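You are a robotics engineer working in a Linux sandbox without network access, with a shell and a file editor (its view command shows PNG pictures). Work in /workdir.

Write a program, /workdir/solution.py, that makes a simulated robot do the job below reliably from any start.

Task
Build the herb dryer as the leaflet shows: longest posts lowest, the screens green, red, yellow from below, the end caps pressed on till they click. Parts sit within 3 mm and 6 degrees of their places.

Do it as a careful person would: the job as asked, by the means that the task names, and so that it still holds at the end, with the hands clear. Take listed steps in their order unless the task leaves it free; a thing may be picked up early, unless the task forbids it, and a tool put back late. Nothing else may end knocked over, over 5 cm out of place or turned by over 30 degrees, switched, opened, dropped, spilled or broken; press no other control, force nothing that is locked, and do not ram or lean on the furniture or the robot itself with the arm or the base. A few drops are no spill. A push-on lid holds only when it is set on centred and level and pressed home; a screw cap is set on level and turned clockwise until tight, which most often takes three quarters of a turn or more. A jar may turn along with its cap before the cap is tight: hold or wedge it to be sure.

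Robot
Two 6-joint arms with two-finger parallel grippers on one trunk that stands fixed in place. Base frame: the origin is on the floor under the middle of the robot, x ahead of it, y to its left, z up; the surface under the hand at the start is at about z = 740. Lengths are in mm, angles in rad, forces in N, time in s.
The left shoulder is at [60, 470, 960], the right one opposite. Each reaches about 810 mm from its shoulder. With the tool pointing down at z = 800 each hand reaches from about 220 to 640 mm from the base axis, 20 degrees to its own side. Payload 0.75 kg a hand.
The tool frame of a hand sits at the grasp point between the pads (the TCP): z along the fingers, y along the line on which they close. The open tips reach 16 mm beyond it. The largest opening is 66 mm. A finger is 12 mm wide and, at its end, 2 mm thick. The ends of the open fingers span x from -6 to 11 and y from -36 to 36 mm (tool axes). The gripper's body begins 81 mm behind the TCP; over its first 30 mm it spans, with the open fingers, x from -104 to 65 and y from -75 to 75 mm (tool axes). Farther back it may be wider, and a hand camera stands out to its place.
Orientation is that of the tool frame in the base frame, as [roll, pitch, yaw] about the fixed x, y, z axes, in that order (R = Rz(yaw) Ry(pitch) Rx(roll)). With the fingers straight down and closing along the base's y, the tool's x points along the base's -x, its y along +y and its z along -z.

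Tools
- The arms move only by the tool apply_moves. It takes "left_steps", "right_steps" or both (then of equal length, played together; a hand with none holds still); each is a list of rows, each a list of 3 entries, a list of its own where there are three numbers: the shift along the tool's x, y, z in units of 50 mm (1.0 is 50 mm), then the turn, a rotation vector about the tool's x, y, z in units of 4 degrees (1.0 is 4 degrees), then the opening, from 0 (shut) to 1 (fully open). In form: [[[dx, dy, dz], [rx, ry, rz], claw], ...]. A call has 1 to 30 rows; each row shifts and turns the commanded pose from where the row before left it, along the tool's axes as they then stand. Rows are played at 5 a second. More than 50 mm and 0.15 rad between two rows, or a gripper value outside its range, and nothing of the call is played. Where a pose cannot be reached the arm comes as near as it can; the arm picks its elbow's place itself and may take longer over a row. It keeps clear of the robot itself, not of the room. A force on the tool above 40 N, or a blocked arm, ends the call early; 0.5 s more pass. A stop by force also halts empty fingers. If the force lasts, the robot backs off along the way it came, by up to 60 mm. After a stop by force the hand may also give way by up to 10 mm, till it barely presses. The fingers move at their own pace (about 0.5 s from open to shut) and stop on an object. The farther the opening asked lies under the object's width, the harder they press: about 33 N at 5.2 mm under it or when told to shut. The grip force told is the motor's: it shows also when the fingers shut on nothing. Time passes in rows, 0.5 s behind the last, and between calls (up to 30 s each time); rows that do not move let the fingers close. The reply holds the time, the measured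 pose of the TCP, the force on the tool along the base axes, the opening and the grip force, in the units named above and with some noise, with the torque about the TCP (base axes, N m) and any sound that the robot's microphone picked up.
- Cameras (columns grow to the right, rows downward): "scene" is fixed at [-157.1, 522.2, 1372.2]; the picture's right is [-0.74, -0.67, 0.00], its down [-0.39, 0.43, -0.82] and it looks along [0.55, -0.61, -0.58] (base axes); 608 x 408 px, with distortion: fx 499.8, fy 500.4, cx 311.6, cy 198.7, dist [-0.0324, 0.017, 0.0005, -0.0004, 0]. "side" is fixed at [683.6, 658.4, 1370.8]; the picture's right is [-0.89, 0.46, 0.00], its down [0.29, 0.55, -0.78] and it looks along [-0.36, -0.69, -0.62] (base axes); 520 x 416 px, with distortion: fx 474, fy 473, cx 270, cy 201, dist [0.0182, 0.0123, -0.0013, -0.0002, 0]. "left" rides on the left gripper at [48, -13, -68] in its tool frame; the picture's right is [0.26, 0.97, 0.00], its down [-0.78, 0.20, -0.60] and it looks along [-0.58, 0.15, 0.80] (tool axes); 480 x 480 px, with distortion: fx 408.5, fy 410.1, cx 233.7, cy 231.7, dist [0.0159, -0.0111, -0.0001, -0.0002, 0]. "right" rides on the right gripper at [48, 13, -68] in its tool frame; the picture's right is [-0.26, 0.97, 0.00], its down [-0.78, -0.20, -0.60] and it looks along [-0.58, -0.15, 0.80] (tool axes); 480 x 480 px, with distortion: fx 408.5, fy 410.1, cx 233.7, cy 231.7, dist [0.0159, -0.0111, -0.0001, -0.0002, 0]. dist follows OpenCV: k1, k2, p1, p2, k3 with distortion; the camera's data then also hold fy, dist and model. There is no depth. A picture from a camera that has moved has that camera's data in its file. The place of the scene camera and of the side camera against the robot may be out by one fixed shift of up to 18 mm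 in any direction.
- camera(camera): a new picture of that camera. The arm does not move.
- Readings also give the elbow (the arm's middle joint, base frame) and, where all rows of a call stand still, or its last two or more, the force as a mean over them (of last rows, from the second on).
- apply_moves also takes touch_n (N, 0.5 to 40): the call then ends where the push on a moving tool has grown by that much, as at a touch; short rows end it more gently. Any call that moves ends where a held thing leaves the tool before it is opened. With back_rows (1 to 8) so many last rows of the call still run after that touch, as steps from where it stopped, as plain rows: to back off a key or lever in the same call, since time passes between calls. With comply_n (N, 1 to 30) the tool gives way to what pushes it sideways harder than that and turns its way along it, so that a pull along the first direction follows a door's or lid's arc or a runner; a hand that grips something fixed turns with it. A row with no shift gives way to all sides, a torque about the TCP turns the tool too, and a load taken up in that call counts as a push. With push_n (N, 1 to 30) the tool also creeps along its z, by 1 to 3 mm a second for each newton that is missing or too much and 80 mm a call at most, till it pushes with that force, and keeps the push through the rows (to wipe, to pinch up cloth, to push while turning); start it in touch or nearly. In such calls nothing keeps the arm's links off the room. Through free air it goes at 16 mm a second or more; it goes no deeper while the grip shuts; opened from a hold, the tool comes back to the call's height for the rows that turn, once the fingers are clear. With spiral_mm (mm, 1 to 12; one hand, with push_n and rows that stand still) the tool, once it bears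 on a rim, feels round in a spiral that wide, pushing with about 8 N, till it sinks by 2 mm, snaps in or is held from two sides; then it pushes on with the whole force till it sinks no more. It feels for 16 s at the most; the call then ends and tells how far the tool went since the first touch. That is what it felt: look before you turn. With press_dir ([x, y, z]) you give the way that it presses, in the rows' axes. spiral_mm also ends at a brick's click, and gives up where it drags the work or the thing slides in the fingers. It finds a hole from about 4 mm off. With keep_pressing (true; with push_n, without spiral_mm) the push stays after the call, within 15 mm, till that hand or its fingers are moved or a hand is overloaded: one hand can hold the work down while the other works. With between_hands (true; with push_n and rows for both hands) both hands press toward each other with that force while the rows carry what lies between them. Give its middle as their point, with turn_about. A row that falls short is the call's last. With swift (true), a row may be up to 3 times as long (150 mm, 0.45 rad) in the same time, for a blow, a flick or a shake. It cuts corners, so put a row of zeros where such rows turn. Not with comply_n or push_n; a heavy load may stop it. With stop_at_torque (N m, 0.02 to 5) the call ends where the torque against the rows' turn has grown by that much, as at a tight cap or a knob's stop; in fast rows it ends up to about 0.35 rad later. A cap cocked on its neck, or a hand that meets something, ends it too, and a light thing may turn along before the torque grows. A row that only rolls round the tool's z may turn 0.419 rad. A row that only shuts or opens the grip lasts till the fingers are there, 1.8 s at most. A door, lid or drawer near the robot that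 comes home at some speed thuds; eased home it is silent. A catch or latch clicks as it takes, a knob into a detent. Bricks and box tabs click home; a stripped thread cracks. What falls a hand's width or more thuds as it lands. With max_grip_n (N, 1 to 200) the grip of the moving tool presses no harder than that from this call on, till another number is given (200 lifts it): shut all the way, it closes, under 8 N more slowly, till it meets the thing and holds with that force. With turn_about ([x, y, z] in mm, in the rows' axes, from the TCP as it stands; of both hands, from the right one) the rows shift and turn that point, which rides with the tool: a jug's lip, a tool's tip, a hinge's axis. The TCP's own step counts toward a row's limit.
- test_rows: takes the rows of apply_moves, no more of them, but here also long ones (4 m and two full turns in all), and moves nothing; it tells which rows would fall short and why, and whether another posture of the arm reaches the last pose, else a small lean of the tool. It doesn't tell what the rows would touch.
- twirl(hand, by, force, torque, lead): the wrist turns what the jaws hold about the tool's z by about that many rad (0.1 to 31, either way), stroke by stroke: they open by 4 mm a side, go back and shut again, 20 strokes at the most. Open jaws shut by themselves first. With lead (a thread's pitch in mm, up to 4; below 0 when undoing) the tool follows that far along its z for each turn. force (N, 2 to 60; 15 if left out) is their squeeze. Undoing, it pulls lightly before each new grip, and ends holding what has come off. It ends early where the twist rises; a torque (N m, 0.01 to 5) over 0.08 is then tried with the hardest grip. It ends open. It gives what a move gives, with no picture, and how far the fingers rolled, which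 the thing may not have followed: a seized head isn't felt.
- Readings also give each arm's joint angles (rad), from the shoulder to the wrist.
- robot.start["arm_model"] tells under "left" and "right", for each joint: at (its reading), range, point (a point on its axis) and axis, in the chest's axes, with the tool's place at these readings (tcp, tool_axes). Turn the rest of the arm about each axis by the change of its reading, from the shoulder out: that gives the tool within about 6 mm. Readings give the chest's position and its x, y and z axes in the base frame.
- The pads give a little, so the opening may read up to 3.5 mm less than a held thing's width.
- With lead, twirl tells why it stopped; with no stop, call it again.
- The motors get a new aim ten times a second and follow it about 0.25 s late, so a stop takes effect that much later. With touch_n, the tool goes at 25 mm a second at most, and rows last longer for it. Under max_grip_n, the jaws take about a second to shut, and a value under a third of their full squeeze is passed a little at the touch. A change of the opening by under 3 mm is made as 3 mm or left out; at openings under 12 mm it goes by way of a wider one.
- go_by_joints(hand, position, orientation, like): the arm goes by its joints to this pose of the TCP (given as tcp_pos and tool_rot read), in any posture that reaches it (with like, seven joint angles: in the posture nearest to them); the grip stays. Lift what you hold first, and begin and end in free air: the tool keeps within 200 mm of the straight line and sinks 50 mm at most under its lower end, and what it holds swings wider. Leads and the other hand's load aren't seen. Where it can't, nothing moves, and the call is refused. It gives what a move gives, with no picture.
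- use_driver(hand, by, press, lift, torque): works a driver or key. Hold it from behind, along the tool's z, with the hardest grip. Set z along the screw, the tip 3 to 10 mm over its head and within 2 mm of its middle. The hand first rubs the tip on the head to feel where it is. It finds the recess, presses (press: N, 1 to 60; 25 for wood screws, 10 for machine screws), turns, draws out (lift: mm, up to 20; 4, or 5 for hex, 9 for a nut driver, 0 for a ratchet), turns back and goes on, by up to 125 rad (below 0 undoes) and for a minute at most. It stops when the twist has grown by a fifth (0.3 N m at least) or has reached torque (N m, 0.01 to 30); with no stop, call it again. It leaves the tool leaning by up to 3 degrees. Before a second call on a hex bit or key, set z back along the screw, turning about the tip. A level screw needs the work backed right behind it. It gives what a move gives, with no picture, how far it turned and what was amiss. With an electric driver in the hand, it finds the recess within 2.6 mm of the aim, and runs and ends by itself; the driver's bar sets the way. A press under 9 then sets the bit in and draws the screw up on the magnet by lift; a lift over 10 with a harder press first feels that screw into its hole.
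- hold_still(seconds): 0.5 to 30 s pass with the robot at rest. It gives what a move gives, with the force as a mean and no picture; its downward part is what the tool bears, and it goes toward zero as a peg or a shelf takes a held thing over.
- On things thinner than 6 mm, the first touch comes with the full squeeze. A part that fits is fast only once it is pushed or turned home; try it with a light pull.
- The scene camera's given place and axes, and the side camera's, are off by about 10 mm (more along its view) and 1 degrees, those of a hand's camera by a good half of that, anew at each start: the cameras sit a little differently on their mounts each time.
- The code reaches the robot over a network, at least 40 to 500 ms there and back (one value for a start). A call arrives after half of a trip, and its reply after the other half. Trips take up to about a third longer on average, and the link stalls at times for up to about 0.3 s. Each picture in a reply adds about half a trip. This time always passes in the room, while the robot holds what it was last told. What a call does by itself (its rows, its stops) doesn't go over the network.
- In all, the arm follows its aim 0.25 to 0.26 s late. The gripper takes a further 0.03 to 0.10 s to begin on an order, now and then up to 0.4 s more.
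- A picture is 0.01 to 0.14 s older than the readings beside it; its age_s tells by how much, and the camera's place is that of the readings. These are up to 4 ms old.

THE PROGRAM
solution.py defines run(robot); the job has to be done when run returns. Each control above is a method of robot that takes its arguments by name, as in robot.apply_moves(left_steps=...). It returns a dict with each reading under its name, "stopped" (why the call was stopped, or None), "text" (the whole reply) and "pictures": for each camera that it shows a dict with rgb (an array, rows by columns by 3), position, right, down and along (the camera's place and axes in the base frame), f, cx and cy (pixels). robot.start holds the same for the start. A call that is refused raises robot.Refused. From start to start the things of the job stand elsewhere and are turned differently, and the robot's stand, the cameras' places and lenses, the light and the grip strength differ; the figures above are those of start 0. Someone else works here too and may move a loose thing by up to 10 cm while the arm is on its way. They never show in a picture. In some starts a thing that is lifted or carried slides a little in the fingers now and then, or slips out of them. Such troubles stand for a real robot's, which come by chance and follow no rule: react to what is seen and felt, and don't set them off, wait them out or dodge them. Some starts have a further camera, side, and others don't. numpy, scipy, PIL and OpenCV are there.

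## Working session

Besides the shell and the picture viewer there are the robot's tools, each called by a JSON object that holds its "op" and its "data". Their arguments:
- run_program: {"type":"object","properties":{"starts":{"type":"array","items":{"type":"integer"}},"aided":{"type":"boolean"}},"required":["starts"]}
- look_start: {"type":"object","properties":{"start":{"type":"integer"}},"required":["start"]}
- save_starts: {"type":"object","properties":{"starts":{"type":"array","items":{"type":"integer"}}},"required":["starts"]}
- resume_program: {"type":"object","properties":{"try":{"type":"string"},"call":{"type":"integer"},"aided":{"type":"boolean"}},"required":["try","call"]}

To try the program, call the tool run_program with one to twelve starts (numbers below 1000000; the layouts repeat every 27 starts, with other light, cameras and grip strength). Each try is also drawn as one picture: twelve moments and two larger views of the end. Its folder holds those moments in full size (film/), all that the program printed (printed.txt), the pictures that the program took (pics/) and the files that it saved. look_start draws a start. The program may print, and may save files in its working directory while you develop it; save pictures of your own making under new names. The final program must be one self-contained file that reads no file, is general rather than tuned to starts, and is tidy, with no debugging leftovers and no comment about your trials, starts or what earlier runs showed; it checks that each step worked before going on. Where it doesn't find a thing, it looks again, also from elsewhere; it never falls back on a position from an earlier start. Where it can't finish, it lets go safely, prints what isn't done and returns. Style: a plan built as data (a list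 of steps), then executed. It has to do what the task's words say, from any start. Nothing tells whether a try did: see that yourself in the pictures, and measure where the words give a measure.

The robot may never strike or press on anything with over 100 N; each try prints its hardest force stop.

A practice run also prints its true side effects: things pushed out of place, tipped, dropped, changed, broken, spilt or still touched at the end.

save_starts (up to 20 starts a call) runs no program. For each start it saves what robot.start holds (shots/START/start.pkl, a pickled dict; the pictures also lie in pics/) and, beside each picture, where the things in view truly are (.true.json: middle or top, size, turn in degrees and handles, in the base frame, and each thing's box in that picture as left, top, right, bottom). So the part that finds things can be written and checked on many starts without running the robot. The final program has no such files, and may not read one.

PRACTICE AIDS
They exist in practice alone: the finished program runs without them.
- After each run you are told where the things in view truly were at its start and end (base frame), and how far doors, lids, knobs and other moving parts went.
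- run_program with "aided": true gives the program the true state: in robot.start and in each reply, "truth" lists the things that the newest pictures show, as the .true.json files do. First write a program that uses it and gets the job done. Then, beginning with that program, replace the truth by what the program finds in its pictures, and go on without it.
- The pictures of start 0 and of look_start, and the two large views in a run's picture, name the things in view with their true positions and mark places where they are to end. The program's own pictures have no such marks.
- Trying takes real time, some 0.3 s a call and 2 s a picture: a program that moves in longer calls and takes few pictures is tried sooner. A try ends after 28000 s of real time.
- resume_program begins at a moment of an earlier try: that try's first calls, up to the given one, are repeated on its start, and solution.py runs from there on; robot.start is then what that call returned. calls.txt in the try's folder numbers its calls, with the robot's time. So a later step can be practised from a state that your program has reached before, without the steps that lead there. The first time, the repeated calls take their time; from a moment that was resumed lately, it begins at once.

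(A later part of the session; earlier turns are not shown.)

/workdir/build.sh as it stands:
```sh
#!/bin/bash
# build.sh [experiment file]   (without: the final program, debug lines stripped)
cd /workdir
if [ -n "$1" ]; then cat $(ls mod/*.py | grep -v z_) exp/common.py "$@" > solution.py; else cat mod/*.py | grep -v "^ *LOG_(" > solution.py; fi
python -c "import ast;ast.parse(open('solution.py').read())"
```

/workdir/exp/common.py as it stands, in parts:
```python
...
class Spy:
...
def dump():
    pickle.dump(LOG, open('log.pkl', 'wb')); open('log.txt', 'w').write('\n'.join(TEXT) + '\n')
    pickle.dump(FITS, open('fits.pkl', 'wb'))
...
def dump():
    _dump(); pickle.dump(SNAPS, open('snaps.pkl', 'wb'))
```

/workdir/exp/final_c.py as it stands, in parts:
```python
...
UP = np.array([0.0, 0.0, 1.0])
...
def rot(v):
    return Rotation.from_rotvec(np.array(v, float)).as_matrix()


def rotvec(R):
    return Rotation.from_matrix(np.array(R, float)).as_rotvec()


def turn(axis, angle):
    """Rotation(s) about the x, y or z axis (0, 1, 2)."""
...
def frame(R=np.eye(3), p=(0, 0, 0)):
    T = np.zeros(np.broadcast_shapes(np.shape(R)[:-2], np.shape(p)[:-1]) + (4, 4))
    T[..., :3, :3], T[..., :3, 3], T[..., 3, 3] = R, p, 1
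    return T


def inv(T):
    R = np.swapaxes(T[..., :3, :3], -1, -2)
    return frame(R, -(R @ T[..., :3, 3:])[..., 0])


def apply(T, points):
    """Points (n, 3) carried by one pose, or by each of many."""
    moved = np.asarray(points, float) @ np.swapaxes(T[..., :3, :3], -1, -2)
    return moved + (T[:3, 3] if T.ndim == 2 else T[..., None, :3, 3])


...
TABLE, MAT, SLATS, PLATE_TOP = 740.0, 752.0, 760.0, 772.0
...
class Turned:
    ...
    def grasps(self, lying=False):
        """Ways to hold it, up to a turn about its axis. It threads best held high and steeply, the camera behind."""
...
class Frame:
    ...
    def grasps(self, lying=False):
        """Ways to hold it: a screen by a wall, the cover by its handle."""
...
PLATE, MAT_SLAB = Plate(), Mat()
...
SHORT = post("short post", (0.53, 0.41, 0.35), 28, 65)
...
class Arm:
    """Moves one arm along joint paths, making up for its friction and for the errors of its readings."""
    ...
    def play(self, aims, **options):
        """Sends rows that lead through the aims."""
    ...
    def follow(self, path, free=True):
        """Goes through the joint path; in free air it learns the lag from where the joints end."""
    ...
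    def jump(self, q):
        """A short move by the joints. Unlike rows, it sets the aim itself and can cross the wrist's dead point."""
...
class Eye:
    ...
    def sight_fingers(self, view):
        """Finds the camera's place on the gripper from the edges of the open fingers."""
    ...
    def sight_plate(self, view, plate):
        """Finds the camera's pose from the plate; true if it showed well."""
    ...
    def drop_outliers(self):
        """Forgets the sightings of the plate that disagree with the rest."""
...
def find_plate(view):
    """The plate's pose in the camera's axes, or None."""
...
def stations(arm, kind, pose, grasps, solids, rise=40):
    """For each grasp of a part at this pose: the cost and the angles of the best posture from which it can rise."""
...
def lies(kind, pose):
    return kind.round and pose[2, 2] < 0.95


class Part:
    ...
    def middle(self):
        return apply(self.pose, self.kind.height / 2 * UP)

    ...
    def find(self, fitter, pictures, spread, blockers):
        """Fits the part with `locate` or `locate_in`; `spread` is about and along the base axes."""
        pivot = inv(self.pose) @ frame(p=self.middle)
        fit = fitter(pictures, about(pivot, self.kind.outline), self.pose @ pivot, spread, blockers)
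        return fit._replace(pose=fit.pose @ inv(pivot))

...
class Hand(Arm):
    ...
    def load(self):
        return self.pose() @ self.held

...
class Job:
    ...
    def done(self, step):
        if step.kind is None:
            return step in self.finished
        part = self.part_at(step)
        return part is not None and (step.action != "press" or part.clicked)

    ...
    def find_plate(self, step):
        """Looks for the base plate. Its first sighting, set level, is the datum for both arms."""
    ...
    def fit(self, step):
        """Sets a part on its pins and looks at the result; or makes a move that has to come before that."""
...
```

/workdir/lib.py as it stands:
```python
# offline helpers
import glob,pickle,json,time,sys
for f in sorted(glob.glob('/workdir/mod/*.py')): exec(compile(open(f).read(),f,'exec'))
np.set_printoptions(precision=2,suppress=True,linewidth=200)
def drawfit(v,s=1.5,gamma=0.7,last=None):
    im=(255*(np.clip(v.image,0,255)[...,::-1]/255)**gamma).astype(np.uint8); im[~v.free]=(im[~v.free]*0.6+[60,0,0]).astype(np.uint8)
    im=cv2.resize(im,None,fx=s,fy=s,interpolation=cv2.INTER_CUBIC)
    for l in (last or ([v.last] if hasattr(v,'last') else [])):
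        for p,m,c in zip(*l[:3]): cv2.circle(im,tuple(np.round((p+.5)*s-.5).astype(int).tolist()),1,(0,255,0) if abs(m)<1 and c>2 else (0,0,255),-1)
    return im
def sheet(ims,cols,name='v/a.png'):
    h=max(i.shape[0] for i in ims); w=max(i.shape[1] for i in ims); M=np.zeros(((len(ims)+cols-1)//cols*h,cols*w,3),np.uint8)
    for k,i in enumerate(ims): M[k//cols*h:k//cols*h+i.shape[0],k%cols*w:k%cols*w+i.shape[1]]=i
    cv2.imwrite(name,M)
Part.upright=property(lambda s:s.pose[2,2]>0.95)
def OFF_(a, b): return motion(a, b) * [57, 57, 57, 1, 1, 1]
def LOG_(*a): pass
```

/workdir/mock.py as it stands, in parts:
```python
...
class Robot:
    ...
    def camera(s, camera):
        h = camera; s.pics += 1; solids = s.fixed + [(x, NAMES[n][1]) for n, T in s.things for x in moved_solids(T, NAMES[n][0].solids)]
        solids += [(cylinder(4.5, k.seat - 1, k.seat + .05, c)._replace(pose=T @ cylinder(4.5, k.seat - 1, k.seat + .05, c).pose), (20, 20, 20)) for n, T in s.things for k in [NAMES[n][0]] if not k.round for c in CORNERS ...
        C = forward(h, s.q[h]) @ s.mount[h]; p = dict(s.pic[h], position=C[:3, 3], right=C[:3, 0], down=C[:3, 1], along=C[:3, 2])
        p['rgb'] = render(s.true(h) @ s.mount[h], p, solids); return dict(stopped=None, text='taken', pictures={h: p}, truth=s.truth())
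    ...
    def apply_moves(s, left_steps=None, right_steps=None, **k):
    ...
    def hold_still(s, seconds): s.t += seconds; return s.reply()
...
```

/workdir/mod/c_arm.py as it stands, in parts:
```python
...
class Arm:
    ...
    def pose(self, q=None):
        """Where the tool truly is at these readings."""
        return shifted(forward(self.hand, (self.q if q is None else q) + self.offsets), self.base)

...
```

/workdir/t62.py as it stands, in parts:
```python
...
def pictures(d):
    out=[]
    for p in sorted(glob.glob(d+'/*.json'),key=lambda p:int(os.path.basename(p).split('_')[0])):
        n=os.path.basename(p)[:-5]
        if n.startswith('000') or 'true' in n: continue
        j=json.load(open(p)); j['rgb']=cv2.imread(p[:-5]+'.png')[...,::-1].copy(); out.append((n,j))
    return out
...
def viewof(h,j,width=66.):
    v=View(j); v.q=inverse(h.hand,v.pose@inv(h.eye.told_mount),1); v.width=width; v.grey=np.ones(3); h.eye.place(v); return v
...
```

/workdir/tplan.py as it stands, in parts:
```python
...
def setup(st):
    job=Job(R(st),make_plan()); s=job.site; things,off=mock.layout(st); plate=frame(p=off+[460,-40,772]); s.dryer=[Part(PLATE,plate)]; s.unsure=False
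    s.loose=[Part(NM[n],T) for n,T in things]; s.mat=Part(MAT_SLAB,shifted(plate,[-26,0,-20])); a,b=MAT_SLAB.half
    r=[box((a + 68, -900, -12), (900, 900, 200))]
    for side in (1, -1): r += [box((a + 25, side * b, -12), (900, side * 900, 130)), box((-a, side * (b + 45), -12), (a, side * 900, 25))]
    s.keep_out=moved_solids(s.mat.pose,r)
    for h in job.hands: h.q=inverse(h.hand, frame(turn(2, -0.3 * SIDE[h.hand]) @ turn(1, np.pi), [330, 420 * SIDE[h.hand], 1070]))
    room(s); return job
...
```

```bash
cd /workdir && sed -n 1,140p mod/c_arm.py; cat > t70.py <<'E'
from tplan import *
job=setup(20); s=job.site
post=[p for p in s.loose if p.kind is SHORT and lies(p.kind,p.pose) and p.middle[1]>0][0]
print(post.pose, s.mat.pose[:3,3])
h=job.hands[0]
for y in (46,25,5):
  post.pose[1,3]=y
  g=SHORT.grasps(True)
  for name,solids in (('none',[]),('mat',s.mat.solids),('keep',s.keep_out),('mat+keep',s.mat.solids+s.keep_out)):
    cost,q=stations(h,SHORT,post.pose,g,solids+post.solids)
    ok=np.isfinite(cost); tilt=np.degrees(np.arccos(-g.pose[:,2,2]))
    print(y,name,ok.sum(),sorted(set(np.round(tilt[ok]).astype(int))))
    if ok.any():
        b=np.argmin(cost+g.cost); T=h.pose(q[b]); print('   best',(cost+g.cost)[b].round(1),tilt[b].round(),'z',T[:3,2],'y',T[:3,1],'x',T[:3,0],q[b])
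E
OMP_NUM_THREADS=1 python t70.py
```

```text
# ---------------------------------------------------------------- one arm

FULL_OPENING = 66.0
LAG = np.array([[-2, 7, -3, -3, -1, -3], [3, 50, 13, 3, 6, 3]]) / 1000     # reading less aim: rising, falling
FINE = np.array([0.5, 0.5, 0.7, 2, 1.5, 3]) / 1000                         # joint errors not worth a move
DOUBT = np.array([[1, 2, 3, 2, 3, 3], [1.5, 6, 5, 3, 3.5, 3]]) / 1000      # scatter of a step: onward, reversed
STIFFNESS = np.array([43, 265, 227, 10.4, 37, 10.4]) * 1000                # of the joints, in N mm per rad
SUBSETS = np.array(list(product((0, 1), repeat=6))[1:])


class Trouble(Exception):
    """A step did not go as planned."""


class NoWay(Trouble):
    """The arm cannot get to a posture."""


class Arm:
    """Moves one arm along joint paths, making up for its friction and for the errors of its readings."""

    def __init__(self, robot, hand):
        self.robot, self.hand, self.other, self.cap = robot, hand, None, None
        self.offsets, self.base = np.zeros(6), np.zeros(3)
        self.lag, self.way = LAG.copy(), np.zeros(6)
        self.opening = FULL_OPENING
        self.note(robot.start)
        self.aim, self.aim_known = self.q, False

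    def note(self, reply):
        """Takes the joint angles that agree best with the readings of the joints and of the tool."""
        hand, weights = self.hand, np.array([300, 300, 300, 10, 10, 10])
        reading = frame(Rotation.from_euler("xyz", reply[hand + "_tool_rot"]).as_matrix(), reply[hand + "_tcp_pos"])
        q = np.delete(reply[hand + "_joint angles"], 2) * READING_SIGNS[hand]
        A = np.vstack([weights[:, None] * jacobian(hand, q), 100 * np.eye(6)])
        error = np.r_[weights * motion(forward(hand, q), reading), np.zeros(6)]
        self.q = q + np.linalg.lstsq(A, error, rcond=None)[0]
        self.width, self.force = reply[hand + "_grip_width"], np.array(reply[hand + "_contact_force"])

    def order(self, control, **arguments):
        reply = getattr(self.robot, control)(**arguments)
        self.note(reply)
        self.other.note(reply)
        heard, short = str(reply.get("heard")), "out of reach" in reply["text"]
        if self.cap and "snap" in heard:
            self.cap.clicked = True
        if reply["stopped"] or short:
            self.aim, self.aim_known = self.q, False
        if reply["stopped"]:
            raise Trouble("the %s arm was stopped: %s" % (self.hand, reply["stopped"]))
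        if "thud" in heard:
            raise Trouble("something fell")
        if short:
            raise NoWay("the %s arm fell short" % self.hand)

    def pose(self, q=None):
        """Where the tool truly is at these readings."""
        return shifted(forward(self.hand, (self.q if q is None else q) + self.offsets), self.base)

    def solve(self, T, bend):
        """The readings at which the tool is truly at T."""
        return inverse(self.hand, shifted(T, -self.base), bend) - self.offsets

    def solve_near(self, T, q=None):
        near = (self.q if q is None else q) + self.offsets
        return nearest_inverse(self.hand, shifted(T, -self.base), near) - self.offsets

    def lags(self, q):
        """Reading less aim, rising and falling; the shoulder's grows with the reach."""
        reach = distance(links(self.hand, q)[1][:2], SHOULDER[self.hand][:2]) - 450
        return self.lag + np.outer([1.5e-5, 1e-4], [0, reach, 0, 0, 0, 0])

    def aims_for(self, path):
        """Aims that lead the joints through the path, and which joints move."""
        at, aim, moved, aims = self.q, self.aim, np.zeros(6, bool), []
        for q in path:
            moves = np.abs(q - at) > FINE
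            self.way, moved = np.where(moves, np.sign(q - at), self.way), moved | moves
            lag = np.where(self.way > 0, *self.lags(q))
            if not aims and len(path) > 1:
                aims.append(np.where(moves, at - lag, aim))
            aim, at = np.where(moves, q - lag, aim), np.where(moves, q, at)
            aims.append(aim)
        return list(np.clip(aims, JOINT_LOW + 0.005, JOINT_HIGH - 0.005)), moved

    def learn_lag(self, moved):
        surprise = self.q - self.aim - self.lags(self.q)
        self.lag += 0.5 * np.clip(surprise, -0.02, 0.02) * (moved & (self.way == [[1], [-1]]))

    def play(self, aims, **options):
        """Sends rows that lead through the aims."""
        fine = [self.aim]
        for aim in aims:
            poses = forward(self.hand, np.linspace(fine[-1], aim, 11))
            speeds = 10 * distance(between(poses[:-1], poses[1:]).reshape(-1, 2, 3)) / [0.14, 46]
            count = int(max(speeds.max(), np.abs(aim - fine[-1]).max() / 0.2)) + 1
            fine += list(np.linspace(fine[-1], aim, count + 1)[1:])
        poses, claw = forward(self.hand, np.array(fine)), float(self.opening / FULL_OPENING)
        rows = [[(step[3:] / 50).tolist(), (np.degrees(step[:3]) / 4).tolist(), claw]
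                for step in between(poses[:-1], poses[1:])]
        for first in range(0, len(rows), 30):
            self.aim = fine[min(first + 30, len(rows))]
            self.order("apply_moves", **{self.hand + "_steps": rows[first:first + 30]}, **options)

    def follow(self, path, free=True):
        """Goes through the joint path; in free air it learns the lag from where the joints end."""
        aims, moved = self.aims_for(path)
        self.play(aims)
        if free:
            if distance(self.pose()[:3, 3], self.pose(path[-1])[:3, 3]) > 25 or np.abs(self.q - path[-1]).max() > 0.7:
                self.aim, self.aim_known = self.q, False
                raise Trouble("the %s arm is not where it was sent" % self.hand)
            self.learn_lag(moved)

    def line(self, T, step=20.0):
        """The joint path on which the tool goes straight to T; near the wrist's dead point its turn gives way."""
        start, weights = self.pose(), np.array([100, 100, 100, 1, 1, 1])
        change = motion(start, T)
        count = int(min(max(distance(change[3:]) / step, distance(change[:3]) / 0.06), 25)) + 1
        path = [self.q]
        for part in np.arange(1, count + 1)[:, None] / count * change:
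            goal, q = frame(rot(part[:3]) @ start[:3, :3], start[:3, 3] + part[3:]), path[-1]
            for _ in range(3):
                A = np.vstack([weights[:, None] * jacobian(self.hand, q + self.offsets), 5 * np.eye(6)])
                error = np.r_[weights * motion(self.pose(q), goal), 5 * (path[-1] - q)]
                q = np.clip(q + np.linalg.lstsq(A, error, rcond=None)[0], JOINT_LOW, JOINT_HIGH)
            if distance(weights * motion(self.pose(q), goal)) > 6 or np.abs(q - path[-1]).max() > 0.5:
                raise Trouble("out of reach")
            path.append(q)
        return path[1:]

    def go(self, T, step=20.0, free=True):
        self.follow(self.line(T, step), free)

    def trim(self, held, goal, weights, free=True):
        """A small move of a pose that rides on the tool toward its goal, by the joints that follow best."""
        error = weights * motion(self.pose() @ held, goal)
        J = weights[:, None] * jacobian(self.hand, self.q + self.offsets, held)
[[  0.    -0.03   1.   610.52]
 [  0.     1.     0.03  44.87]
 [ -1.     0.     0.   750.  ]
 [  0.     0.     0.     1.  ]] [ 434. -140.  752.]
46 none 50 [np.int64(115), np.int64(120), np.int64(125), np.int64(130), np.int64(135), np.int64(140), np.int64(145)]
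   best 10.3 130.0 z [ 0.65 -0.11 -0.75] y [ 0.03 -0.98  0.17] x [0.76 0.14 0.63] [-0.77  1.18  0.78  0.64  0.67  1.87]
46 mat 0 []
46 keep 50 [np.int64(115), np.int64(120), np.int64(125), np.int64(130), np.int64(135), np.int64(140), np.int64(145)]
   best 10.3 130.0 z [ 0.65 -0.11 -0.75] y [ 0.03 -0.98  0.17] x [0.76 0.14 0.63] [-0.77  1.18  0.78  0.64  0.67  1.87]
46 mat+keep 0 []
25 none 1 [np.int64(130)]
   best 13.2 130.0 z [ 0.65 -0.18 -0.74] y [ 0.03 -0.97  0.26] x [0.76 0.19 0.62] [-0.78  1.2   0.73  0.6   0.63  1.85]
25 mat 0 []
25 keep 1 [np.int64(130)]
   best 13.2 130.0 z [ 0.65 -0.18 -0.74] y [ 0.03 -0.97  0.26] x [0.76 0.19 0.62] [-0.78  1.2   0.73  0.6   0.63  1.85]
25 mat+keep 0 []
5 none 0 []
5 mat 0 []
5 keep 0 []
5 mat+keep 0 []
```

```bash
cd /workdir && cat > solution.py <<'E'
def run(robot):
    def show(tag, r):
        print(tag, r['time'], r['left_tcp_pos'], r['left_tool_rot'], r['left_grip_width'], r['left_grip_force'], r['left_contact_force'], r['left_joint angles'])
    def pic():
        r = robot.camera(camera='left')
        print([(t['name'], t['centre'], t.get('yaw')) for t in r.get('truth', []) if t['name'] == 'short post' and t['centre'][2] < 800])
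    show('start', robot.start); pic()
    show('shut', robot.apply_moves(left_steps=[[[0, 0, 0], [0, 0, 0], 0.0]], max_grip_n=14)); pic()
    show('held', robot.hold_still(seconds=0.5)); pic()
E
sed -n 140,220p mod/c_arm.py; grep -n "JOINT_LOW\b.*=\|JOINT_HIGH\b.*=" mod/a_geom.py
```

```text
        J = weights[:, None] * jacobian(self.hand, self.q + self.offsets, held)
        A = J * SUBSETS[:, None]
        moves = np.linalg.solve(A.transpose(0, 2, 1) @ A + 20 * np.eye(6), (error @ A)[..., None])[..., 0]
        doubt = np.where(np.sign(moves) == self.way, *DOUBT) * SUBSETS * distance(J.T)
        best = np.argmin(((moves @ J.T - error) ** 2 + 0.5 * doubt ** 2).sum(1))
        self.follow([self.q + moves[best]], free)

    def jump(self, q):
        """A short move by the joints. Unlike rows, it sets the aim itself and can cross the wrist's dead point."""
        self.way = np.sign(q - self.q)
        aim = q - np.where(self.way > 0, *self.lags(q))
        T = forward(self.hand, aim)
        try:
            self.order("go_by_joints", hand=self.hand, position=T[:3, 3].tolist(),
                       orientation=Rotation.from_matrix(T[:3, :3]).as_euler("xyz").tolist(),
                       like=np.insert(aim * READING_SIGNS[self.hand], 2, 0).tolist())
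        except self.robot.Refused as refusal:
            raise NoWay("the %s arm finds no way: %s" % (self.hand, refusal))
        self.aim, self.aim_known = aim, True

    def swing(self, q, tries=3):
        """Goes straight through joint space in free air, easing in and out."""
        if not self.aim_known:
            self.jump(self.q + (q - self.q) * 0.3 / max(np.abs(q - self.q).max(), 0.3))
        span = np.abs(q - self.q).max() + 1e-6
        marks = np.unique(np.clip([0.03, 0.09, span - 0.13, span - 0.06, span - 0.02, span], 1e-6, span))
        try:
            self.follow(list(self.q + np.outer(marks / span, q - self.q)))
        except NoWay:
            if tries == 1:
                raise
            self.swing(q, tries - 1)

    def bear_down(self, enough):
        """Pushes straight down ever harder until `enough()`, then eases off. The shoulder drives; the other joints
        get what the push asks of them and are brought back where they give."""
        q, (rising, falling), shoulder = self.q, self.lags(self.q), np.arange(6) == 1
        rest, give = q - (rising + falling) / 2, -jacobian(self.hand, q)[5] / STIFFNESS
        driven = np.where(shoulder, q - rising, rest)
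        for force in np.arange(4, 43, 2.5):
            self.play([driven + force * give] * 2)
            driven = driven - (self.q - q) * ~shoulder
            strayed = motion(self.pose(q), self.pose())[3:]
            LOG_('  push', force, strayed, self.force, 1000 * (self.q - q), enough())
            if enough() or distance(self.force) > 34 or distance(strayed[:2]) > 5 or strayed[2] < -7:
                break
        self.play(list(np.linspace(self.aim, rest, 4)[1:]))

    def grip(self, opening, **options):
        self.opening = opening
        self.play([self.aim] * 2, **options)
91:JOINT_LOW = np.array([-3.054, -1.815, 0.035, -3.054, -1.8326, -3.054])
92:JOINT_HIGH = np.array([3.054, 1.2217, 3.107, 3.054, 2.199, 3.054])
133:    return np.nan_to_num(np.minimum(q - JOINT_LOW, JOINT_HIGH - q).min(-1), nan=-1)
```

{"op": "resume_program", "data": {"try": "031_start128", "call": 656, "aided": true}}

```text
start 128: the program ran to its end; ended at 1176 s after 5 calls; force stops 0; side effects: none; picture: runs/032_start128/film.png
truly, at the start (base frame, mm): long post middle [540.0, -12.0, 794.0], turned -90.0 degrees; long post middle [460.0, -320.0, 794.0], turned -90.0 degrees; long post middle [380.0, 40.0, 794.0], turned -90.0 degrees; long post middle [460.0, -268.0, 794.0], turned -90.0 degrees; green drying screen middle [360.0, 165.0, 769.0], turned -90.0 degrees; medium post middle [582.0, -315.0, 787.0], turned 173.0 degrees; medium post middle [370.0, -52.0, 787.0], turned 90.0 degrees; medium post middle [534.0, -256.0, 787.0], turned -82.0 degrees; medium post middle [493.0, -16.0, 787.0], turned -112.0 degrees; red drying screen middle [510.0, -445.0, 769.0], turned -90.0 degrees; short post middle [638.0, -269.0, 755.0], turned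 -93.0 degrees; short post middle [643.0, 46.0, 750.0], turned 92.0 degrees; short post middle [318.0, -273.0, 784.0], turned -139.0 degrees; short post middle [438.0, -22.0, 784.0], turned 74.0 degrees; yellow drying screen middle [510.0, 165.0, 769.0], turned -90.0 degrees; muslin cover middle [360.0, -445.0, 773.0], turned -90.0 degrees
truly, at the end (base frame, mm): long post middle [506.0, -70.0, 814.0], turned -63.0 degrees; long post middle [414.0, -210.0, 814.0], turned -78.0 degrees; long post middle [414.0, -70.0, 814.0], turned -106.0 degrees; long post middle [506.0, -210.0, 814.0], turned -126.0 degrees; green drying screen middle [461.0, -140.0, 837.0], turned -90.0 degrees; medium post middle [506.0, -70.0, 881.0], turned -156.0 degrees; medium post middle [506.0, -210.0, 881.0], turned 129.0 degrees; medium post middle [414.0, -210.0, 881.0], turned 3.0 degrees; medium post middle [414.0, -70.0, 881.0], turned -89.0 degrees; red drying screen middle [460.0, -141.0, 897.0], turned -90.0 degrees; short post middle [414.0, -70.0, 938.0], turned -127.0 degrees; short post middle [644.0, 0.0, 750.0], turned 92.0 degrees; short post middle [506.0, -211.0, 938.0], turned -166.0 degrees; short post middle [506.0, -71.0, 938.0], turned 118.0 degrees; yellow drying screen middle [360.0, 165.0, 769.0], turned -90.0 degrees; muslin cover middle [360.0, -445.0, 773.0], turned -90.0 degrees
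start 1172.2 [625.4, 48.8, 777.5] [2.726, -0.463, 0.269] 31.1 0.1 [-14.8, 12.0, 6.0] [0.665, 1.194, 0.0, 0.628, -0.136, 0.719, -2.232]
[('short post', [643.0, 46.0, 750.0], 92.0)]
shut 1174.4 [625.3, 48.1, 776.7] [2.724, -0.466, 0.265] 0.0 5.5 [-1.8, 2.4, 3.9] [0.665, 1.196, 0.0, 0.628, -0.134, 0.714, -2.236]
[('short post', [644.0, 0.0, 750.0], 92.0)]
held 1175.6 [625.2, 48.2, 776.4] [2.724, -0.464, 0.265] 0.0 5.8 [-2.8, 2.4, 4.0] [0.665, 1.196, 0.0, 0.63, -0.134, 0.712, -2.236]
[('short post', [644.0, 0.0, 750.0], 92.0)]
```

```bash
cd /workdir && cp exp/final_c.py solution.py && ls runs/032_start128/pics && python - <<'E'
import cv2,numpy as np,glob
f=sorted(glob.glob('runs/032_start128/pics/*left.png'))[-3:]
ims=[cv2.resize((255*(cv2.imread(x)/255)**0.6).astype(np.uint8),(640,640),interpolation=cv2.INTER_CUBIC) for x in f[:2]]
cv2.imwrite('v/a.png',np.hstack(ims))
E
```

```text
711_left.json
711_left.png
713_left.json
713_left.png
715_left.json
715_left.png
```

View /workdir/v/a.png

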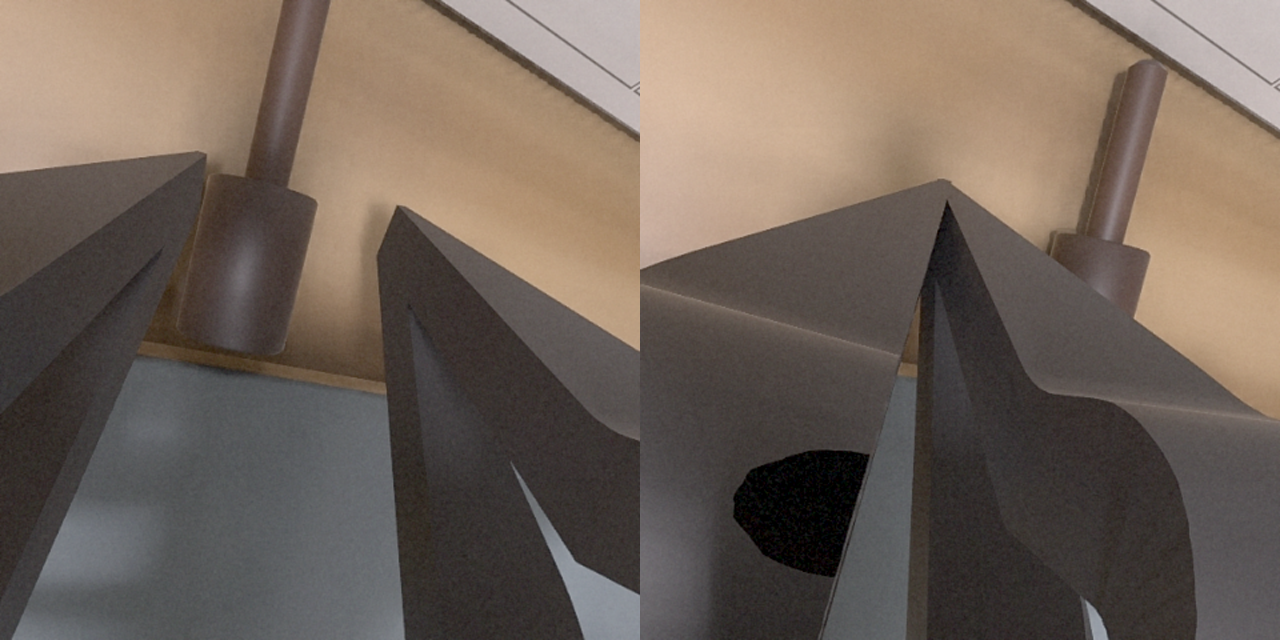

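```bash
cd /workdir && cat t62.py; cat mod/d_xcalib.py; ls shots | tr '\n' ' '
```

```text
# replay the calibration of a run from its saved pictures:  t62.py START PICDIR
from lib import *
import lib,os
def LOG_(*a):
    if a[0] is not None: print('   ',*a)
lib.LOG_=LOG_
def pictures(d):
    out=[]
    for p in sorted(glob.glob(d+'/*.json'),key=lambda p:int(os.path.basename(p).split('_')[0])):
        n=os.path.basename(p)[:-5]
        if n.startswith('000') or 'true' in n: continue
        j=json.load(open(p)); j['rgb']=cv2.imread(p[:-5]+'.png')[...,::-1].copy(); out.append((n,j))
    return out
def setup(start):
    class R: pass
    R.start=pickle.load(open(f'shots/{start}/start.pkl','rb')); return Job(R(),make_plan())
def viewof(h,j,width=66.):
    v=View(j); v.q=inverse(h.hand,v.pose@inv(h.eye.told_mount),1); v.width=width; v.grey=np.ones(3); h.eye.place(v); return v
if __name__=='__main__':
    job=setup(sys.argv[1]); P=pictures(sys.argv[2])[:24]; L,Rr=job.hands
    v=viewof(L,P[0][1]); found=find_plate(v); seen=v.pose@found; level=rot(np.cross(seen[:3,2],UP)); x,y,_=v.pose[:3,3]+level@(seen-v.pose)[:3,3]
    plate=frame(turn(2,rotvec(level@seen[:3,:3])[2]),(x,y,PLATE_TOP)); print('plate',x,y)
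    ims=[]; done=set()
    for n,j in P[1:]:
        h=job.hands['right' in n]; e=h.eye
        if h.hand in done: continue
        v=viewof(h,j); print(n,v.q)
        if len(e.of_fingers)<3:
            k=len(e.of_fingers); e.sight_fingers(v); print('    fingers',len(e.of_fingers)>k,'mount err',np.degrees(e.errors[9:12]),e.errors[12:]); ims.append(drawfit(v,1.0))
        ok=e.sight_plate(v,plate); print('    plate',ok,np.degrees(e.errors[:6]),e.errors[6:9],'mount',np.degrees(e.errors[9:12]),e.errors[12:])
        if ok and len(e.of_plate)>=8:
            e.drop_outliers()
            if len(e.of_plate)>=8: done.add(h.hand); print('  finger misses',e.misses(e.errors)[15:15+6*len(e.of_fingers)].reshape(-1,6))
    sheet(ims,3)


# ---------------------------------------------------------------- the hand cameras

Sighting = namedtuple("Sighting", "q pose root")
CALIBRATION_SPREAD = np.array([0.06, 0.008, 0.008, 0.04, 0.04, 0.04, 40, 40, 15, 0.006, 0.006, 0.006, 6, 6, 6])


def grid(*ranges):
    """All combinations of the values from -limit to limit, for each (limit, step)."""
    axes = [np.arange(-int(limit / step), int(limit / step) + 1) * step for limit, step in ranges]
    return np.stack(np.meshgrid(*axes, indexing="ij"), -1).reshape(-1, len(axes))


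def about(pivot, outline_from):
    """The same model with `pivot` as its origin."""
    return lambda eye: carried(inv(pivot), outline_from(apply(pivot, eye)))


def best_match(view, T, outline, blur):
    return T[np.argmax(merits([(view, outline, np.eye(4))], T, blur))]


def sighting(q, pose, information, noise):
    loosened = np.linalg.solve(np.eye(6) + information * np.repeat(noise, 3) ** 2, information)
    values, vectors = np.linalg.eigh((loosened + loosened.T) / 2)
    return Sighting(q, pose, np.sqrt(np.maximum(values, 0))[:, None] * vectors.T)


class Eye:
    """A hand camera. From its sightings of the fingers and the plate it calibrates itself and its arm."""

    def __init__(self, arm):
        self.arm = arm
        self.blank = View(arm.robot.start["pictures"][arm.hand])
        self.told_mount = self.mount = inv(arm.pose()) @ self.blank.pose
        mask_fingers(self.blank, self.mount, FULL_OPENING)
        self.of_fingers, self.of_plate, self.greys = [], [], []
        self.errors = np.zeros(15)

    def look(self):
        arm = self.arm
        arm.order("hold_still", seconds=0.7)
        view = View(arm.robot.camera(camera=arm.hand)["pictures"][arm.hand])
        view.q, view.width, view.grey = arm.q, arm.width, np.median(self.greys or [np.ones(3)], axis=0)
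        self.place(view)
        return view

    def place(self, view):
        view.pose = self.arm.pose(view.q) @ self.mount
        mask_fingers(view, self.mount, view.width)

    def would_show(self, camera, points, solids):
        """Which points a picture from this pose of the camera would show."""
        return self.blank.shows(self.blank.pixels(apply(inv(camera), points))) & ~hidden(camera[:3, 3], points, solids)

    def sight_fingers(self, view):
        """Finds the camera's place on the gripper from the edges of the open fingers."""
        view.free, view.fields = np.ones_like(view.free), {}
        outline = carried(inv(self.mount), finger_outline(view.width))
        shifts, starts = grid((20, 0.8), (20, 0.8), (34, 2)), []
        merit = merits([(view, thinned(outline, 50), np.eye(4))], frame(p=shifts), 3)
        for _ in range(5):
            starts.append(frame(p=shifts[merit.argmax()]))
            merit[distance(shifts, starts[-1][:3, 3]) < 4] = -1
        fit = first_good((view.align(lambda eye: outline, np.eye(4), [0.008] * 3 + [8] * 3, (8, 6, 4, 3, 2, 2), start)
                          for start in starts), 0.95)
        LOG_('fingers', fit.share, fit.seen, between(self.told_mount, self.mount @ inv(fit.pose))[3:])
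        if fit.share > 0.7:
            self.of_fingers.append(sighting(None, self.mount @ inv(fit.pose), fit.information, (0.001, 0.15)))
            self.calibrate()
        view.fields = {}
        self.place(view)

    def sight_plate(self, view, plate):
        """Finds the camera's pose from the plate; true if it showed well."""
        model = about(inv(plate) @ view.pose, PLATE.outline)
        if not self.of_plate:
            found = find_plate(view)
            if found is None:
                return False
            start = found @ inv(plate) @ view.pose
        else:
            outline = thinned(model(np.zeros(3)), 120)
            start = best_match(view, frame(rot(grid((0.09, 0.006), (0.09, 0.006), (0.06, 0.02)))), outline, 2.5)
            middle = frame(p=(inv(view.pose) @ plate)[:3, 3])
            sight = view, carried(inv(middle), outline), start @ middle
            start = start @ middle @ climb([sight], [0.02, 0.02, 0.015, 2, 2, 6], (2.5, 2.5, 1.5, 1.5)) @ inv(middle)
        fit = view.align(model, start, [0.08] * 3 + [30] * 3, (5, 4, 3, 2, 2))
        if fit.share < 0.65 or fit.seen < 100:
            return False
        self.of_plate.append(sighting(view.q, view.pose @ inv(fit.pose), fit.information, (0.0007, 0.2)))
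        self.calibrate()
        self.place(view)
        self.greys += list(view.colours(apply(plate, np.c_[grid((40, 20), (60, 20)), np.zeros(35)])))
        return True

    def misses(self, errors):
        mount, misses = self.told_mount @ nudge(errors[9:]), [errors / CALIBRATION_SPREAD]
        misses += [s.root @ between(mount, s.pose) for s in self.of_fingers]
        if self.of_plate:
            q, poses, roots = (np.array(column) for column in zip(*self.of_plate))
            cameras = shifted(forward(self.arm.hand, q + errors[:6]), errors[6:9]) @ mount
            misses.append((roots @ between(cameras, poses)[..., None]).ravel())
        return np.concatenate(misses)

    def drop_outliers(self):
        """Forgets the sightings of the plate that disagree with the rest."""
        while self.of_plate:
            misses = distance(self.misses(self.errors)[-6 * len(self.of_plate):].reshape(-1, 6))
            LOG_('cal', self.arm.hand, len(self.of_fingers), misses, np.degrees(self.errors[:6]), self.errors[6:9])
            if misses.max() < 12:
                return
            del self.of_plate[misses.argmax()]
            self.calibrate()

    def calibrate(self):
        for loss in ("linear", "soft_l1"):
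            self.errors = least_squares(self.misses, self.errors, x_scale=CALIBRATION_SPREAD, loss=loss, f_scale=2).x
        self.arm.offsets, self.arm.base = self.errors[:6], self.errors[6:9]
        self.mount = self.told_mount @ nudge(self.errors[9:])


def find_plate(view):
    """The plate's pose in the camera's axes, or None."""
    spots = grid((260, 6), (420, 6)) + [520, 0]
    spots = np.vstack([np.c_[spots, np.full(len(spots), PLATE_TOP + z)] for z in (-30, 0, 30)])
    brightness = view.image.mean(2)
    plain = cv2.blur(np.abs(view.field(0)), (9, 9)) < 0.12
    grey = (plain & (np.ptp(view.image, axis=2) < 0.25 * brightness)
            & (brightness < 1.2 * np.median(brightness[view.free])))
    middle = np.c_[grid((36, 18), (36, 18)), np.zeros(25)]
    pixels = view.pixels(apply(inv(view.pose), spots[:, None] + middle))
    shown = view.shows(pixels)
    spots = spots[(shown.sum(1) > 18) & ((shown & view.at(grey, pixels)).sum(1) > 0.8 * shown.sum(1))]
    outline, found = joined(rectangle(*PLATE.half, 0, 22)), []
    for yaw in np.radians(np.arange(-90, 90, 6) if len(spots) else []):
        T = inv(view.pose) @ frame(turn(2, yaw), spots)
        sums, lengths = view.match(T, outline, 4)
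        merits = sums / (lengths + 8)
        for _ in range(3):
            best = merits.argmax()
            found.append((merits[best], T[best]))
            merits[distance(spots[:, :2], spots[best, :2]) < 60] = -1
    found.sort(key=lambda candidate: -candidate[0])
    near = [T @ climb([(view, thinned(PLATE.outline(inv(T)[:3, 3]), 120), T)], [0.05, 0.05, 0.04, 8, 8, 12],
                      (4, 4, 2.5, 2.5, 1.5, 1.5)) for _, T in found[:5]]
    fits = [view.align(PLATE.outline, T, [0.08] * 3 + [30] * 3, (5, 4, 3, 2, 2)) for T in near]
    fits = [fit for fit in fits if fit.share > 0.74 and fit.seen > 130]
    if not fits:
        return None
    T = max(fits, key=lambda fit: fit.share).pose
    return T if (view.pose @ T)[0, 0] > 0 else T @ frame(turn(2, np.pi))
0 1 10 11 114 118 12 123 13 14 15 16 17 18 19 2 20 21 22 23 24 25 26 27 28 29 3 30 31 32 33 34 35 36 37 38 39 4 40 41 42 43 46 47 48 49 5 57 59 6 63 67 68 69 7 73 79 8 9 
```

{"op": "save_starts", "data": {"starts": [128]}}

```text
shots/128: start.pkl, pics/000_scene.true.json, pics/000_right.true.json, pics/000_left.true.json, pics/000_side.true.json
```

```bash
cd /workdir && cat > t71.py <<'E'
from t62 import *
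import lib
lib.LOG_=lambda *a:None
def calibrated(start,d):
    job=setup(start); P=pictures(d); L,Rr=job.hands
    v=viewof(L,P[0][1]); found=find_plate(v); seen=v.pose@found; level=rot(np.cross(seen[:3,2],UP)); x,y,_=v.pose[:3,3]+level@(seen-v.pose)[:3,3]
    plate=frame(turn(2,rotvec(level@seen[:3,:3])[2]),(x,y,PLATE_TOP)); print('plate',x,y); done=set()
    for n,j in P[1:24]:
        h=job.hands['right' in n]; e=h.eye
        if h.hand in done: continue
        v=viewof(h,j)
        if len(e.of_fingers)<3: e.sight_fingers(v)
        if e.sight_plate(v,plate) and len(e.of_plate)>=8:
            e.drop_outliers()
            if len(e.of_plate)>=8: done.add(h.hand); print(h.hand,np.degrees(e.errors[:6]),e.errors[6:9],'mount',np.degrees(e.errors[9:12]),e.errors[12:])
    job.site.dryer=[Part(PLATE,plate)]
    return job,P
if __name__=='__main__':
    job,P=calibrated(128,'keep/pics128'); L=job.hands[0]; plate=job.site.dryer[0].pose
    pickle.dump((plate,[(h.offsets,h.base,h.eye.mount,h.eye.greys) for h in job.hands]),open('keep/cal128.pkl','wb'))
    off=plate[:3,3]-[460,-140,772]
    post=Part(SHORT,frame(turn(2,0.03)@turn(1,np.pi/2),np.array([610.5,44.9,750])+off)); ims=[]
    for (n,j),w in (([p for p in P if p[0]=='704_left'][0],41),(pictures('runs/032_start128/pics')[0],31.1)):
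        v=viewof(L,j,w); fit=post.find(locate,v,[0.012,0.012,0.04,3,3,3],[]); T=L.pose(v.q)
        print(n,fit.share,'post',fit.pose[:3,3]-off,fit.pose[:3,2],'q',v.q); print('tool',T[:3,3]-off,'x',T[:3,0],'y',T[:3,1],'z',T[:3,2])
        print('tips',apply(T,[[-1,w/2,16],[9,w/2,16],[-1,-w/2,16],[9,-w/2,16]])-off)
        print('axis in tool',apply(inv(T)@fit.pose,np.outer([0,17,22,28],UP)))
E
OMP_NUM_THREADS=1 python t71.py
```

```text
plate 452.7937681013208 -138.0566937781158
left [-0.47  0.69 -0.53  4.44  2.2   0.97] [-9.47 -5.54  0.77] mount [-0.25 -0.01 -0.78] [4.65 3.52 5.59]
right [-1.14 -0.26  0.42  4.38 -0.64 -0.24] [-5.75 -3.33  1.95] mount [ 0.05 -0.09  0.84] [ -0.21  -2.45 -16.93]
704_left 0.8876924049969881 post [607.09  46.21 747.92] [ 1.    0.03 -0.  ] q [-0.66  1.07  0.77  0.15  0.71  2.23]
tool [616.07  62.03 799.71] x [0.86 0.16 0.48] y [ 0.03 -0.97  0.25] z [ 0.51 -0.2  -0.84]
tips [[623.98  38.81 791.03]
 [632.6   40.37 795.84]
 [622.61  78.43 780.59]
 [631.23  80.   785.4 ]]
axis in tool [[-35.15   1.8   42.13]
 [-20.44   1.84  50.66]
 [-16.12   1.85  53.17]
 [-10.93   1.86  56.18]]
711_left 0.8661798443887836 post [606.96  46.39 748.95] [ 1.    0.03 -0.01] q [-0.67  1.2   0.62  0.14  0.72  2.23]
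tool [620.77  46.95 771.2 ] x [0.86 0.16 0.48] y [ 0.03 -0.96  0.27] z [ 0.51 -0.22 -0.83]
tips [[628.54  28.31 761.65]
 [637.14  29.96 766.48]
 [627.58  58.22 753.16]
 [636.18  59.86 757.99]]
axis in tool [[-22.72  -5.96  11.6 ]
 [ -8.1   -5.91  20.28]
 [ -3.8   -5.89  22.83]
 [  1.36  -5.87  25.9 ]]
```

```bash
cd /workdir && cat > solution.py <<'E'
import numpy as np
from scipy.spatial.transform import Rotation
def run(robot):
    def show(tag, r):
        print(tag, r['left_tcp_pos'], r['left_tool_rot'], r['left_contact_force'], r['left_joint angles'], r['stopped'], 'SHORT' * ('reach' in r['text']))
    r = robot.start; show('start', r); print(r['text'][:600])
    def move(d):
        R = Rotation.from_euler('xyz', r['left_tool_rot']).as_matrix()
        return robot.apply_moves(left_steps=[[(R.T @ np.array(d, float) / 50).tolist(), [0, 0, 0], 31 / 66]])
    R = Rotation.from_euler('xyz', r['left_tool_rot']).as_matrix()
    print(robot.test_rows(left_steps=[[(R.T @ np.array([0, 0, -2.]) / 50).tolist(), [0, 0, 0], 31 / 66]] * 10)['text'][:700])
    r = robot.hold_still(seconds=0.5); show('held', r)
    for k in range(5):
        r = move([0, 0, -3]); show('down', r)
    print(r['text'][:600])
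    robot.camera(camera='left')
E
```

```text
(no output)
```

{"op": "resume_program", "data": {"try": "031_start128", "call": 656, "aided": true}}

```text
start 128: the program ran to its end; ended at 1177 s after 8 calls; force stops 0; side effects: none; picture: runs/034_start128/film.png
truly, at the start (base frame, mm): long post middle [540.0, -12.0, 794.0], turned -90.0 degrees; long post middle [460.0, -320.0, 794.0], turned -90.0 degrees; long post middle [380.0, 40.0, 794.0], turned -90.0 degrees; long post middle [460.0, -268.0, 794.0], turned -90.0 degrees; green drying screen middle [360.0, 165.0, 769.0], turned -90.0 degrees; medium post middle [582.0, -315.0, 787.0], turned 173.0 degrees; medium post middle [370.0, -52.0, 787.0], turned 90.0 degrees; medium post middle [534.0, -256.0, 787.0], turned -82.0 degrees; medium post middle [493.0, -16.0, 787.0], turned -112.0 degrees; red drying screen middle [510.0, -445.0, 769.0], turned -90.0 degrees; short post middle [638.0, -269.0, 755.0], turned -93.0 degrees; short post middle [643.0, 46.0, 750.0], turned 92.0 degrees; short post middle [318.0, -273.0, 784.0], turned -139.0 degrees; short post middle [438.0, -22.0, 784.0], turned 74.0 degrees; yellow drying screen middle [510.0, 165.0, 769.0], turned -90.0 degrees; muslin cover middle [360.0, -445.0, 773.0], turned -90.0 degrees
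truly, at the end (base frame, mm): long post middle [506.0, -70.0, 814.0], turned -63.0 degrees; long post middle [414.0, -210.0, 814.0], turned -78.0 degrees; long post middle [414.0, -70.0, 814.0], turned -106.0 degrees; long post middle [506.0, -210.0, 814.0], turned -126.0 degrees; green drying screen middle [461.0, -140.0, 837.0], turned -90.0 degrees; medium post middle [506.0, -70.0, 881.0], turned -156.0 degrees; medium post middle [506.0, -210.0, 881.0], turned 129.0 degrees; medium post middle [414.0, -210.0, 881.0], turned 3.0 degrees; medium post middle [414.0, -70.0, 881.0], turned -89.0 degrees; red drying screen middle [460.0, -141.0, 897.0], turned -90.0 degrees; short post middle [414.0, -70.0, 938.0], turned -127.0 degrees; short post middle [643.0, 47.0, 750.0], turned 92.0 degrees; short post middle [506.0, -211.0, 938.0], turned -166.0 degrees; short post middle [506.0, -71.0, 938.0], turned 118.0 degrees; yellow drying screen middle [360.0, 165.0, 769.0], turned -90.0 degrees; muslin cover middle [360.0, -445.0, 773.0], turned -90.0 degrees
start [625.4, 48.8, 777.5] [2.726, -0.463, 0.269] [-14.8, 12.0, 6.0] [0.665, 1.194, 0.0, 0.628, -0.136, 0.719, -2.232] None 
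time: 1172.2
left_tcp_pos: [625.4, 48.8, 777.5]
left_tool_rot: [2.726, -0.463, 0.269]
left_contact_force: [-14.8, 12.0, 6.0]
left_torque: [-0.02, -0.07, -0.03]
left_grip_width: 31.1
left_grip_force: 0.1
left_joint angles: [0.665, 1.194, 0.0, 0.628, -0.136, 0.719, -2.232]
left_elbow: [296.9, 283.8, 1015.2]
right_tcp_pos: [326.4, -419.2, 1074.4]
right_tool_rot: [-3.14, 0.004, -2.841]
right_contact_force: [0.0, 0.4, -1.0]
right_torque: [-0.02, -0.01, 0.02]
right_grip_width: 38.0
right_grip_force: 0.0
right_joint angles: [0.188, -0.291, 0.0, 1.831, 0.0, 1.6, -0.112]
right_elbow: [30.9, -476.0, 126
left hand would fall short: row 6 (row 6: joint 2 at its end (1 is at the shoulder); short by 3.0 mm and 0.0 rad; no clear posture reaches the last pose from here; it does with the tool turned by [-0.14, -0.209, -0.017] rad about the base axes)
held [625.4, 48.7, 777.6] [2.726, -0.463, 0.269] [-13.5, 10.5, 5.5] [0.665, 1.194, 0.0, 0.627, -0.136, 0.719, -2.232] None 
down [625.9, 48.3, 778.0] [2.722, -0.464, 0.27] [-7.2, 6.6, 6.4] [0.665, 1.194, 0.0, 0.625, -0.136, 0.716, -2.231] None 
down [626.2, 47.8, 777.0] [2.719, -0.468, 0.271] [-4.3, 1.7, 6.8] [0.665, 1.196, 0.0, 0.628, -0.136, 0.709, -2.231] None 
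down [626.5, 48.7, 775.8] [2.723, -0.471, 0.271] [-7.4, 5.6, 6.4] [0.665, 1.196, 0.0, 0.632, -0.145, 0.703, -2.227] None 
down [626.1, 48.9, 772.7] [2.723, -0.471, 0.271] [-4.3, 4.4, 5.5] [0.665, 1.197, 0.0, 0.641, -0.147, 0.693, -2.225] None 
down [626.0, 48.9, 772.5] [2.723, -0.471, 0.271] [-4.1, 4.4, 5.6] [0.667, 1.197, 0.0, 0.642, -0.147, 0.693, -2.225] None SHORT
time: 1177.3
left_tcp_pos: [626.0, 48.9, 772.5]
left_tool_rot: [2.723, -0.471, 0.271]
left_contact_force: [-4.1, 4.4, 5.6]
left_torque: [0.09, 0.14, 0.05]
left_grip_width: 31.1
left_grip_force: 0.0
left_joint angles: [0.667, 1.197, 0.0, 0.642, -0.147, 0.693, -2.225]
left_elbow: [297.1, 284.1, 1014.0]
left hand out of reach, approached as far as the arm can: row 1 (row 1: joint 2 at its end (1 is at the shoulder); short by 4.0 mm and 0.0 rad)
right_tcp_pos: [326.3, -419.2, 1074.5]
right_tool_rot: [-3.14, 0.004, -2.841]
right_contact_force: [-0.3, 0.9, 1.0]
right_torque: [-0.02, 0.0, 0.02]
right
```

```bash
cd /workdir && cat > exp/p3.py <<'E'
def run(robot):
    robot = Spy(robot)
    h, o = Arm(robot, 'left'), Arm(robot, 'right'); h.other, o.other = o, h; h.opening = 31
    np.set_printoptions(precision=3)
    h.jump(h.q + [0, -0.15, 0, 0, 0, 0]); h.follow([np.array([-0.35, 1.0, 0.45, 0.136, 0.5, 2.23])], False)
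    for elbow in (0.45,):
        for a in (1.1, 1.14, 1.16, 1.17, 1.18, 1.19, 1.2, 1.21, 1.22, 1.18, 1.15, 1.12):
            aim = np.array([-0.35, a, elbow, 0.136, 0.5, 2.23])
            try: h.play([aim]); note = ''
            except Trouble as e: note = str(e)
            print(a, h.q, h.force, note)
            if note: h.jump(h.q - [0, 0.1, 0, 0, 0, 0])
E
./build.sh exp/p3.py; python - <<'E'
import pickle
s=pickle.load(open('/workdir/shots/128/start.pkl','rb'))
print([j['range'] for j in s['arm_model']['left']['joints']] if 'joints' in s['arm_model']['left'] else s['arm_model']['left'])
E
```

```text
{'at': [0.93846, 0.45937, 0.0, 1.01089, 0.00087, 1.68634, 0.93724], 'range': [[-3.05433, 3.05433], [-1.81514, 1.22173], [0.0, 0.0], [0.03491, 3.10669], [-3.05433, 3.05433], [-1.8326, 2.19911], [-3.05433, 3.05433]], 'point': [[60.0, 470.0, -48.0], [60.0, 470.0, 0.0], [60.0, 470.0, 0.0], [170.2, 319.6, 242.5], [287.8, 159.1, 262.5], [346.6, 78.9, 272.5], [345.6, 80.1, 167.8]], 'axis': [[0.0, 0.0, -1.0], [0.8067, 0.591, 0.0], [0.0, 0.0, 0.0], [0.8067, 0.591, 0.0], [-0.588, 0.8026, -0.1002], [0.8067, 0.5909, -0.0009], [0.0097, -0.0116, 0.9999]], 'slides': [False, False, False, False, False, False, False], 'tcp': [344.7, 81.2, 72.8], 'tool_axes': [[-1.0, 0.0005, 0.0089], [0.0006, 0.9999, 0.0116], [-0.0089, 0.0116, -0.9999]]}
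```

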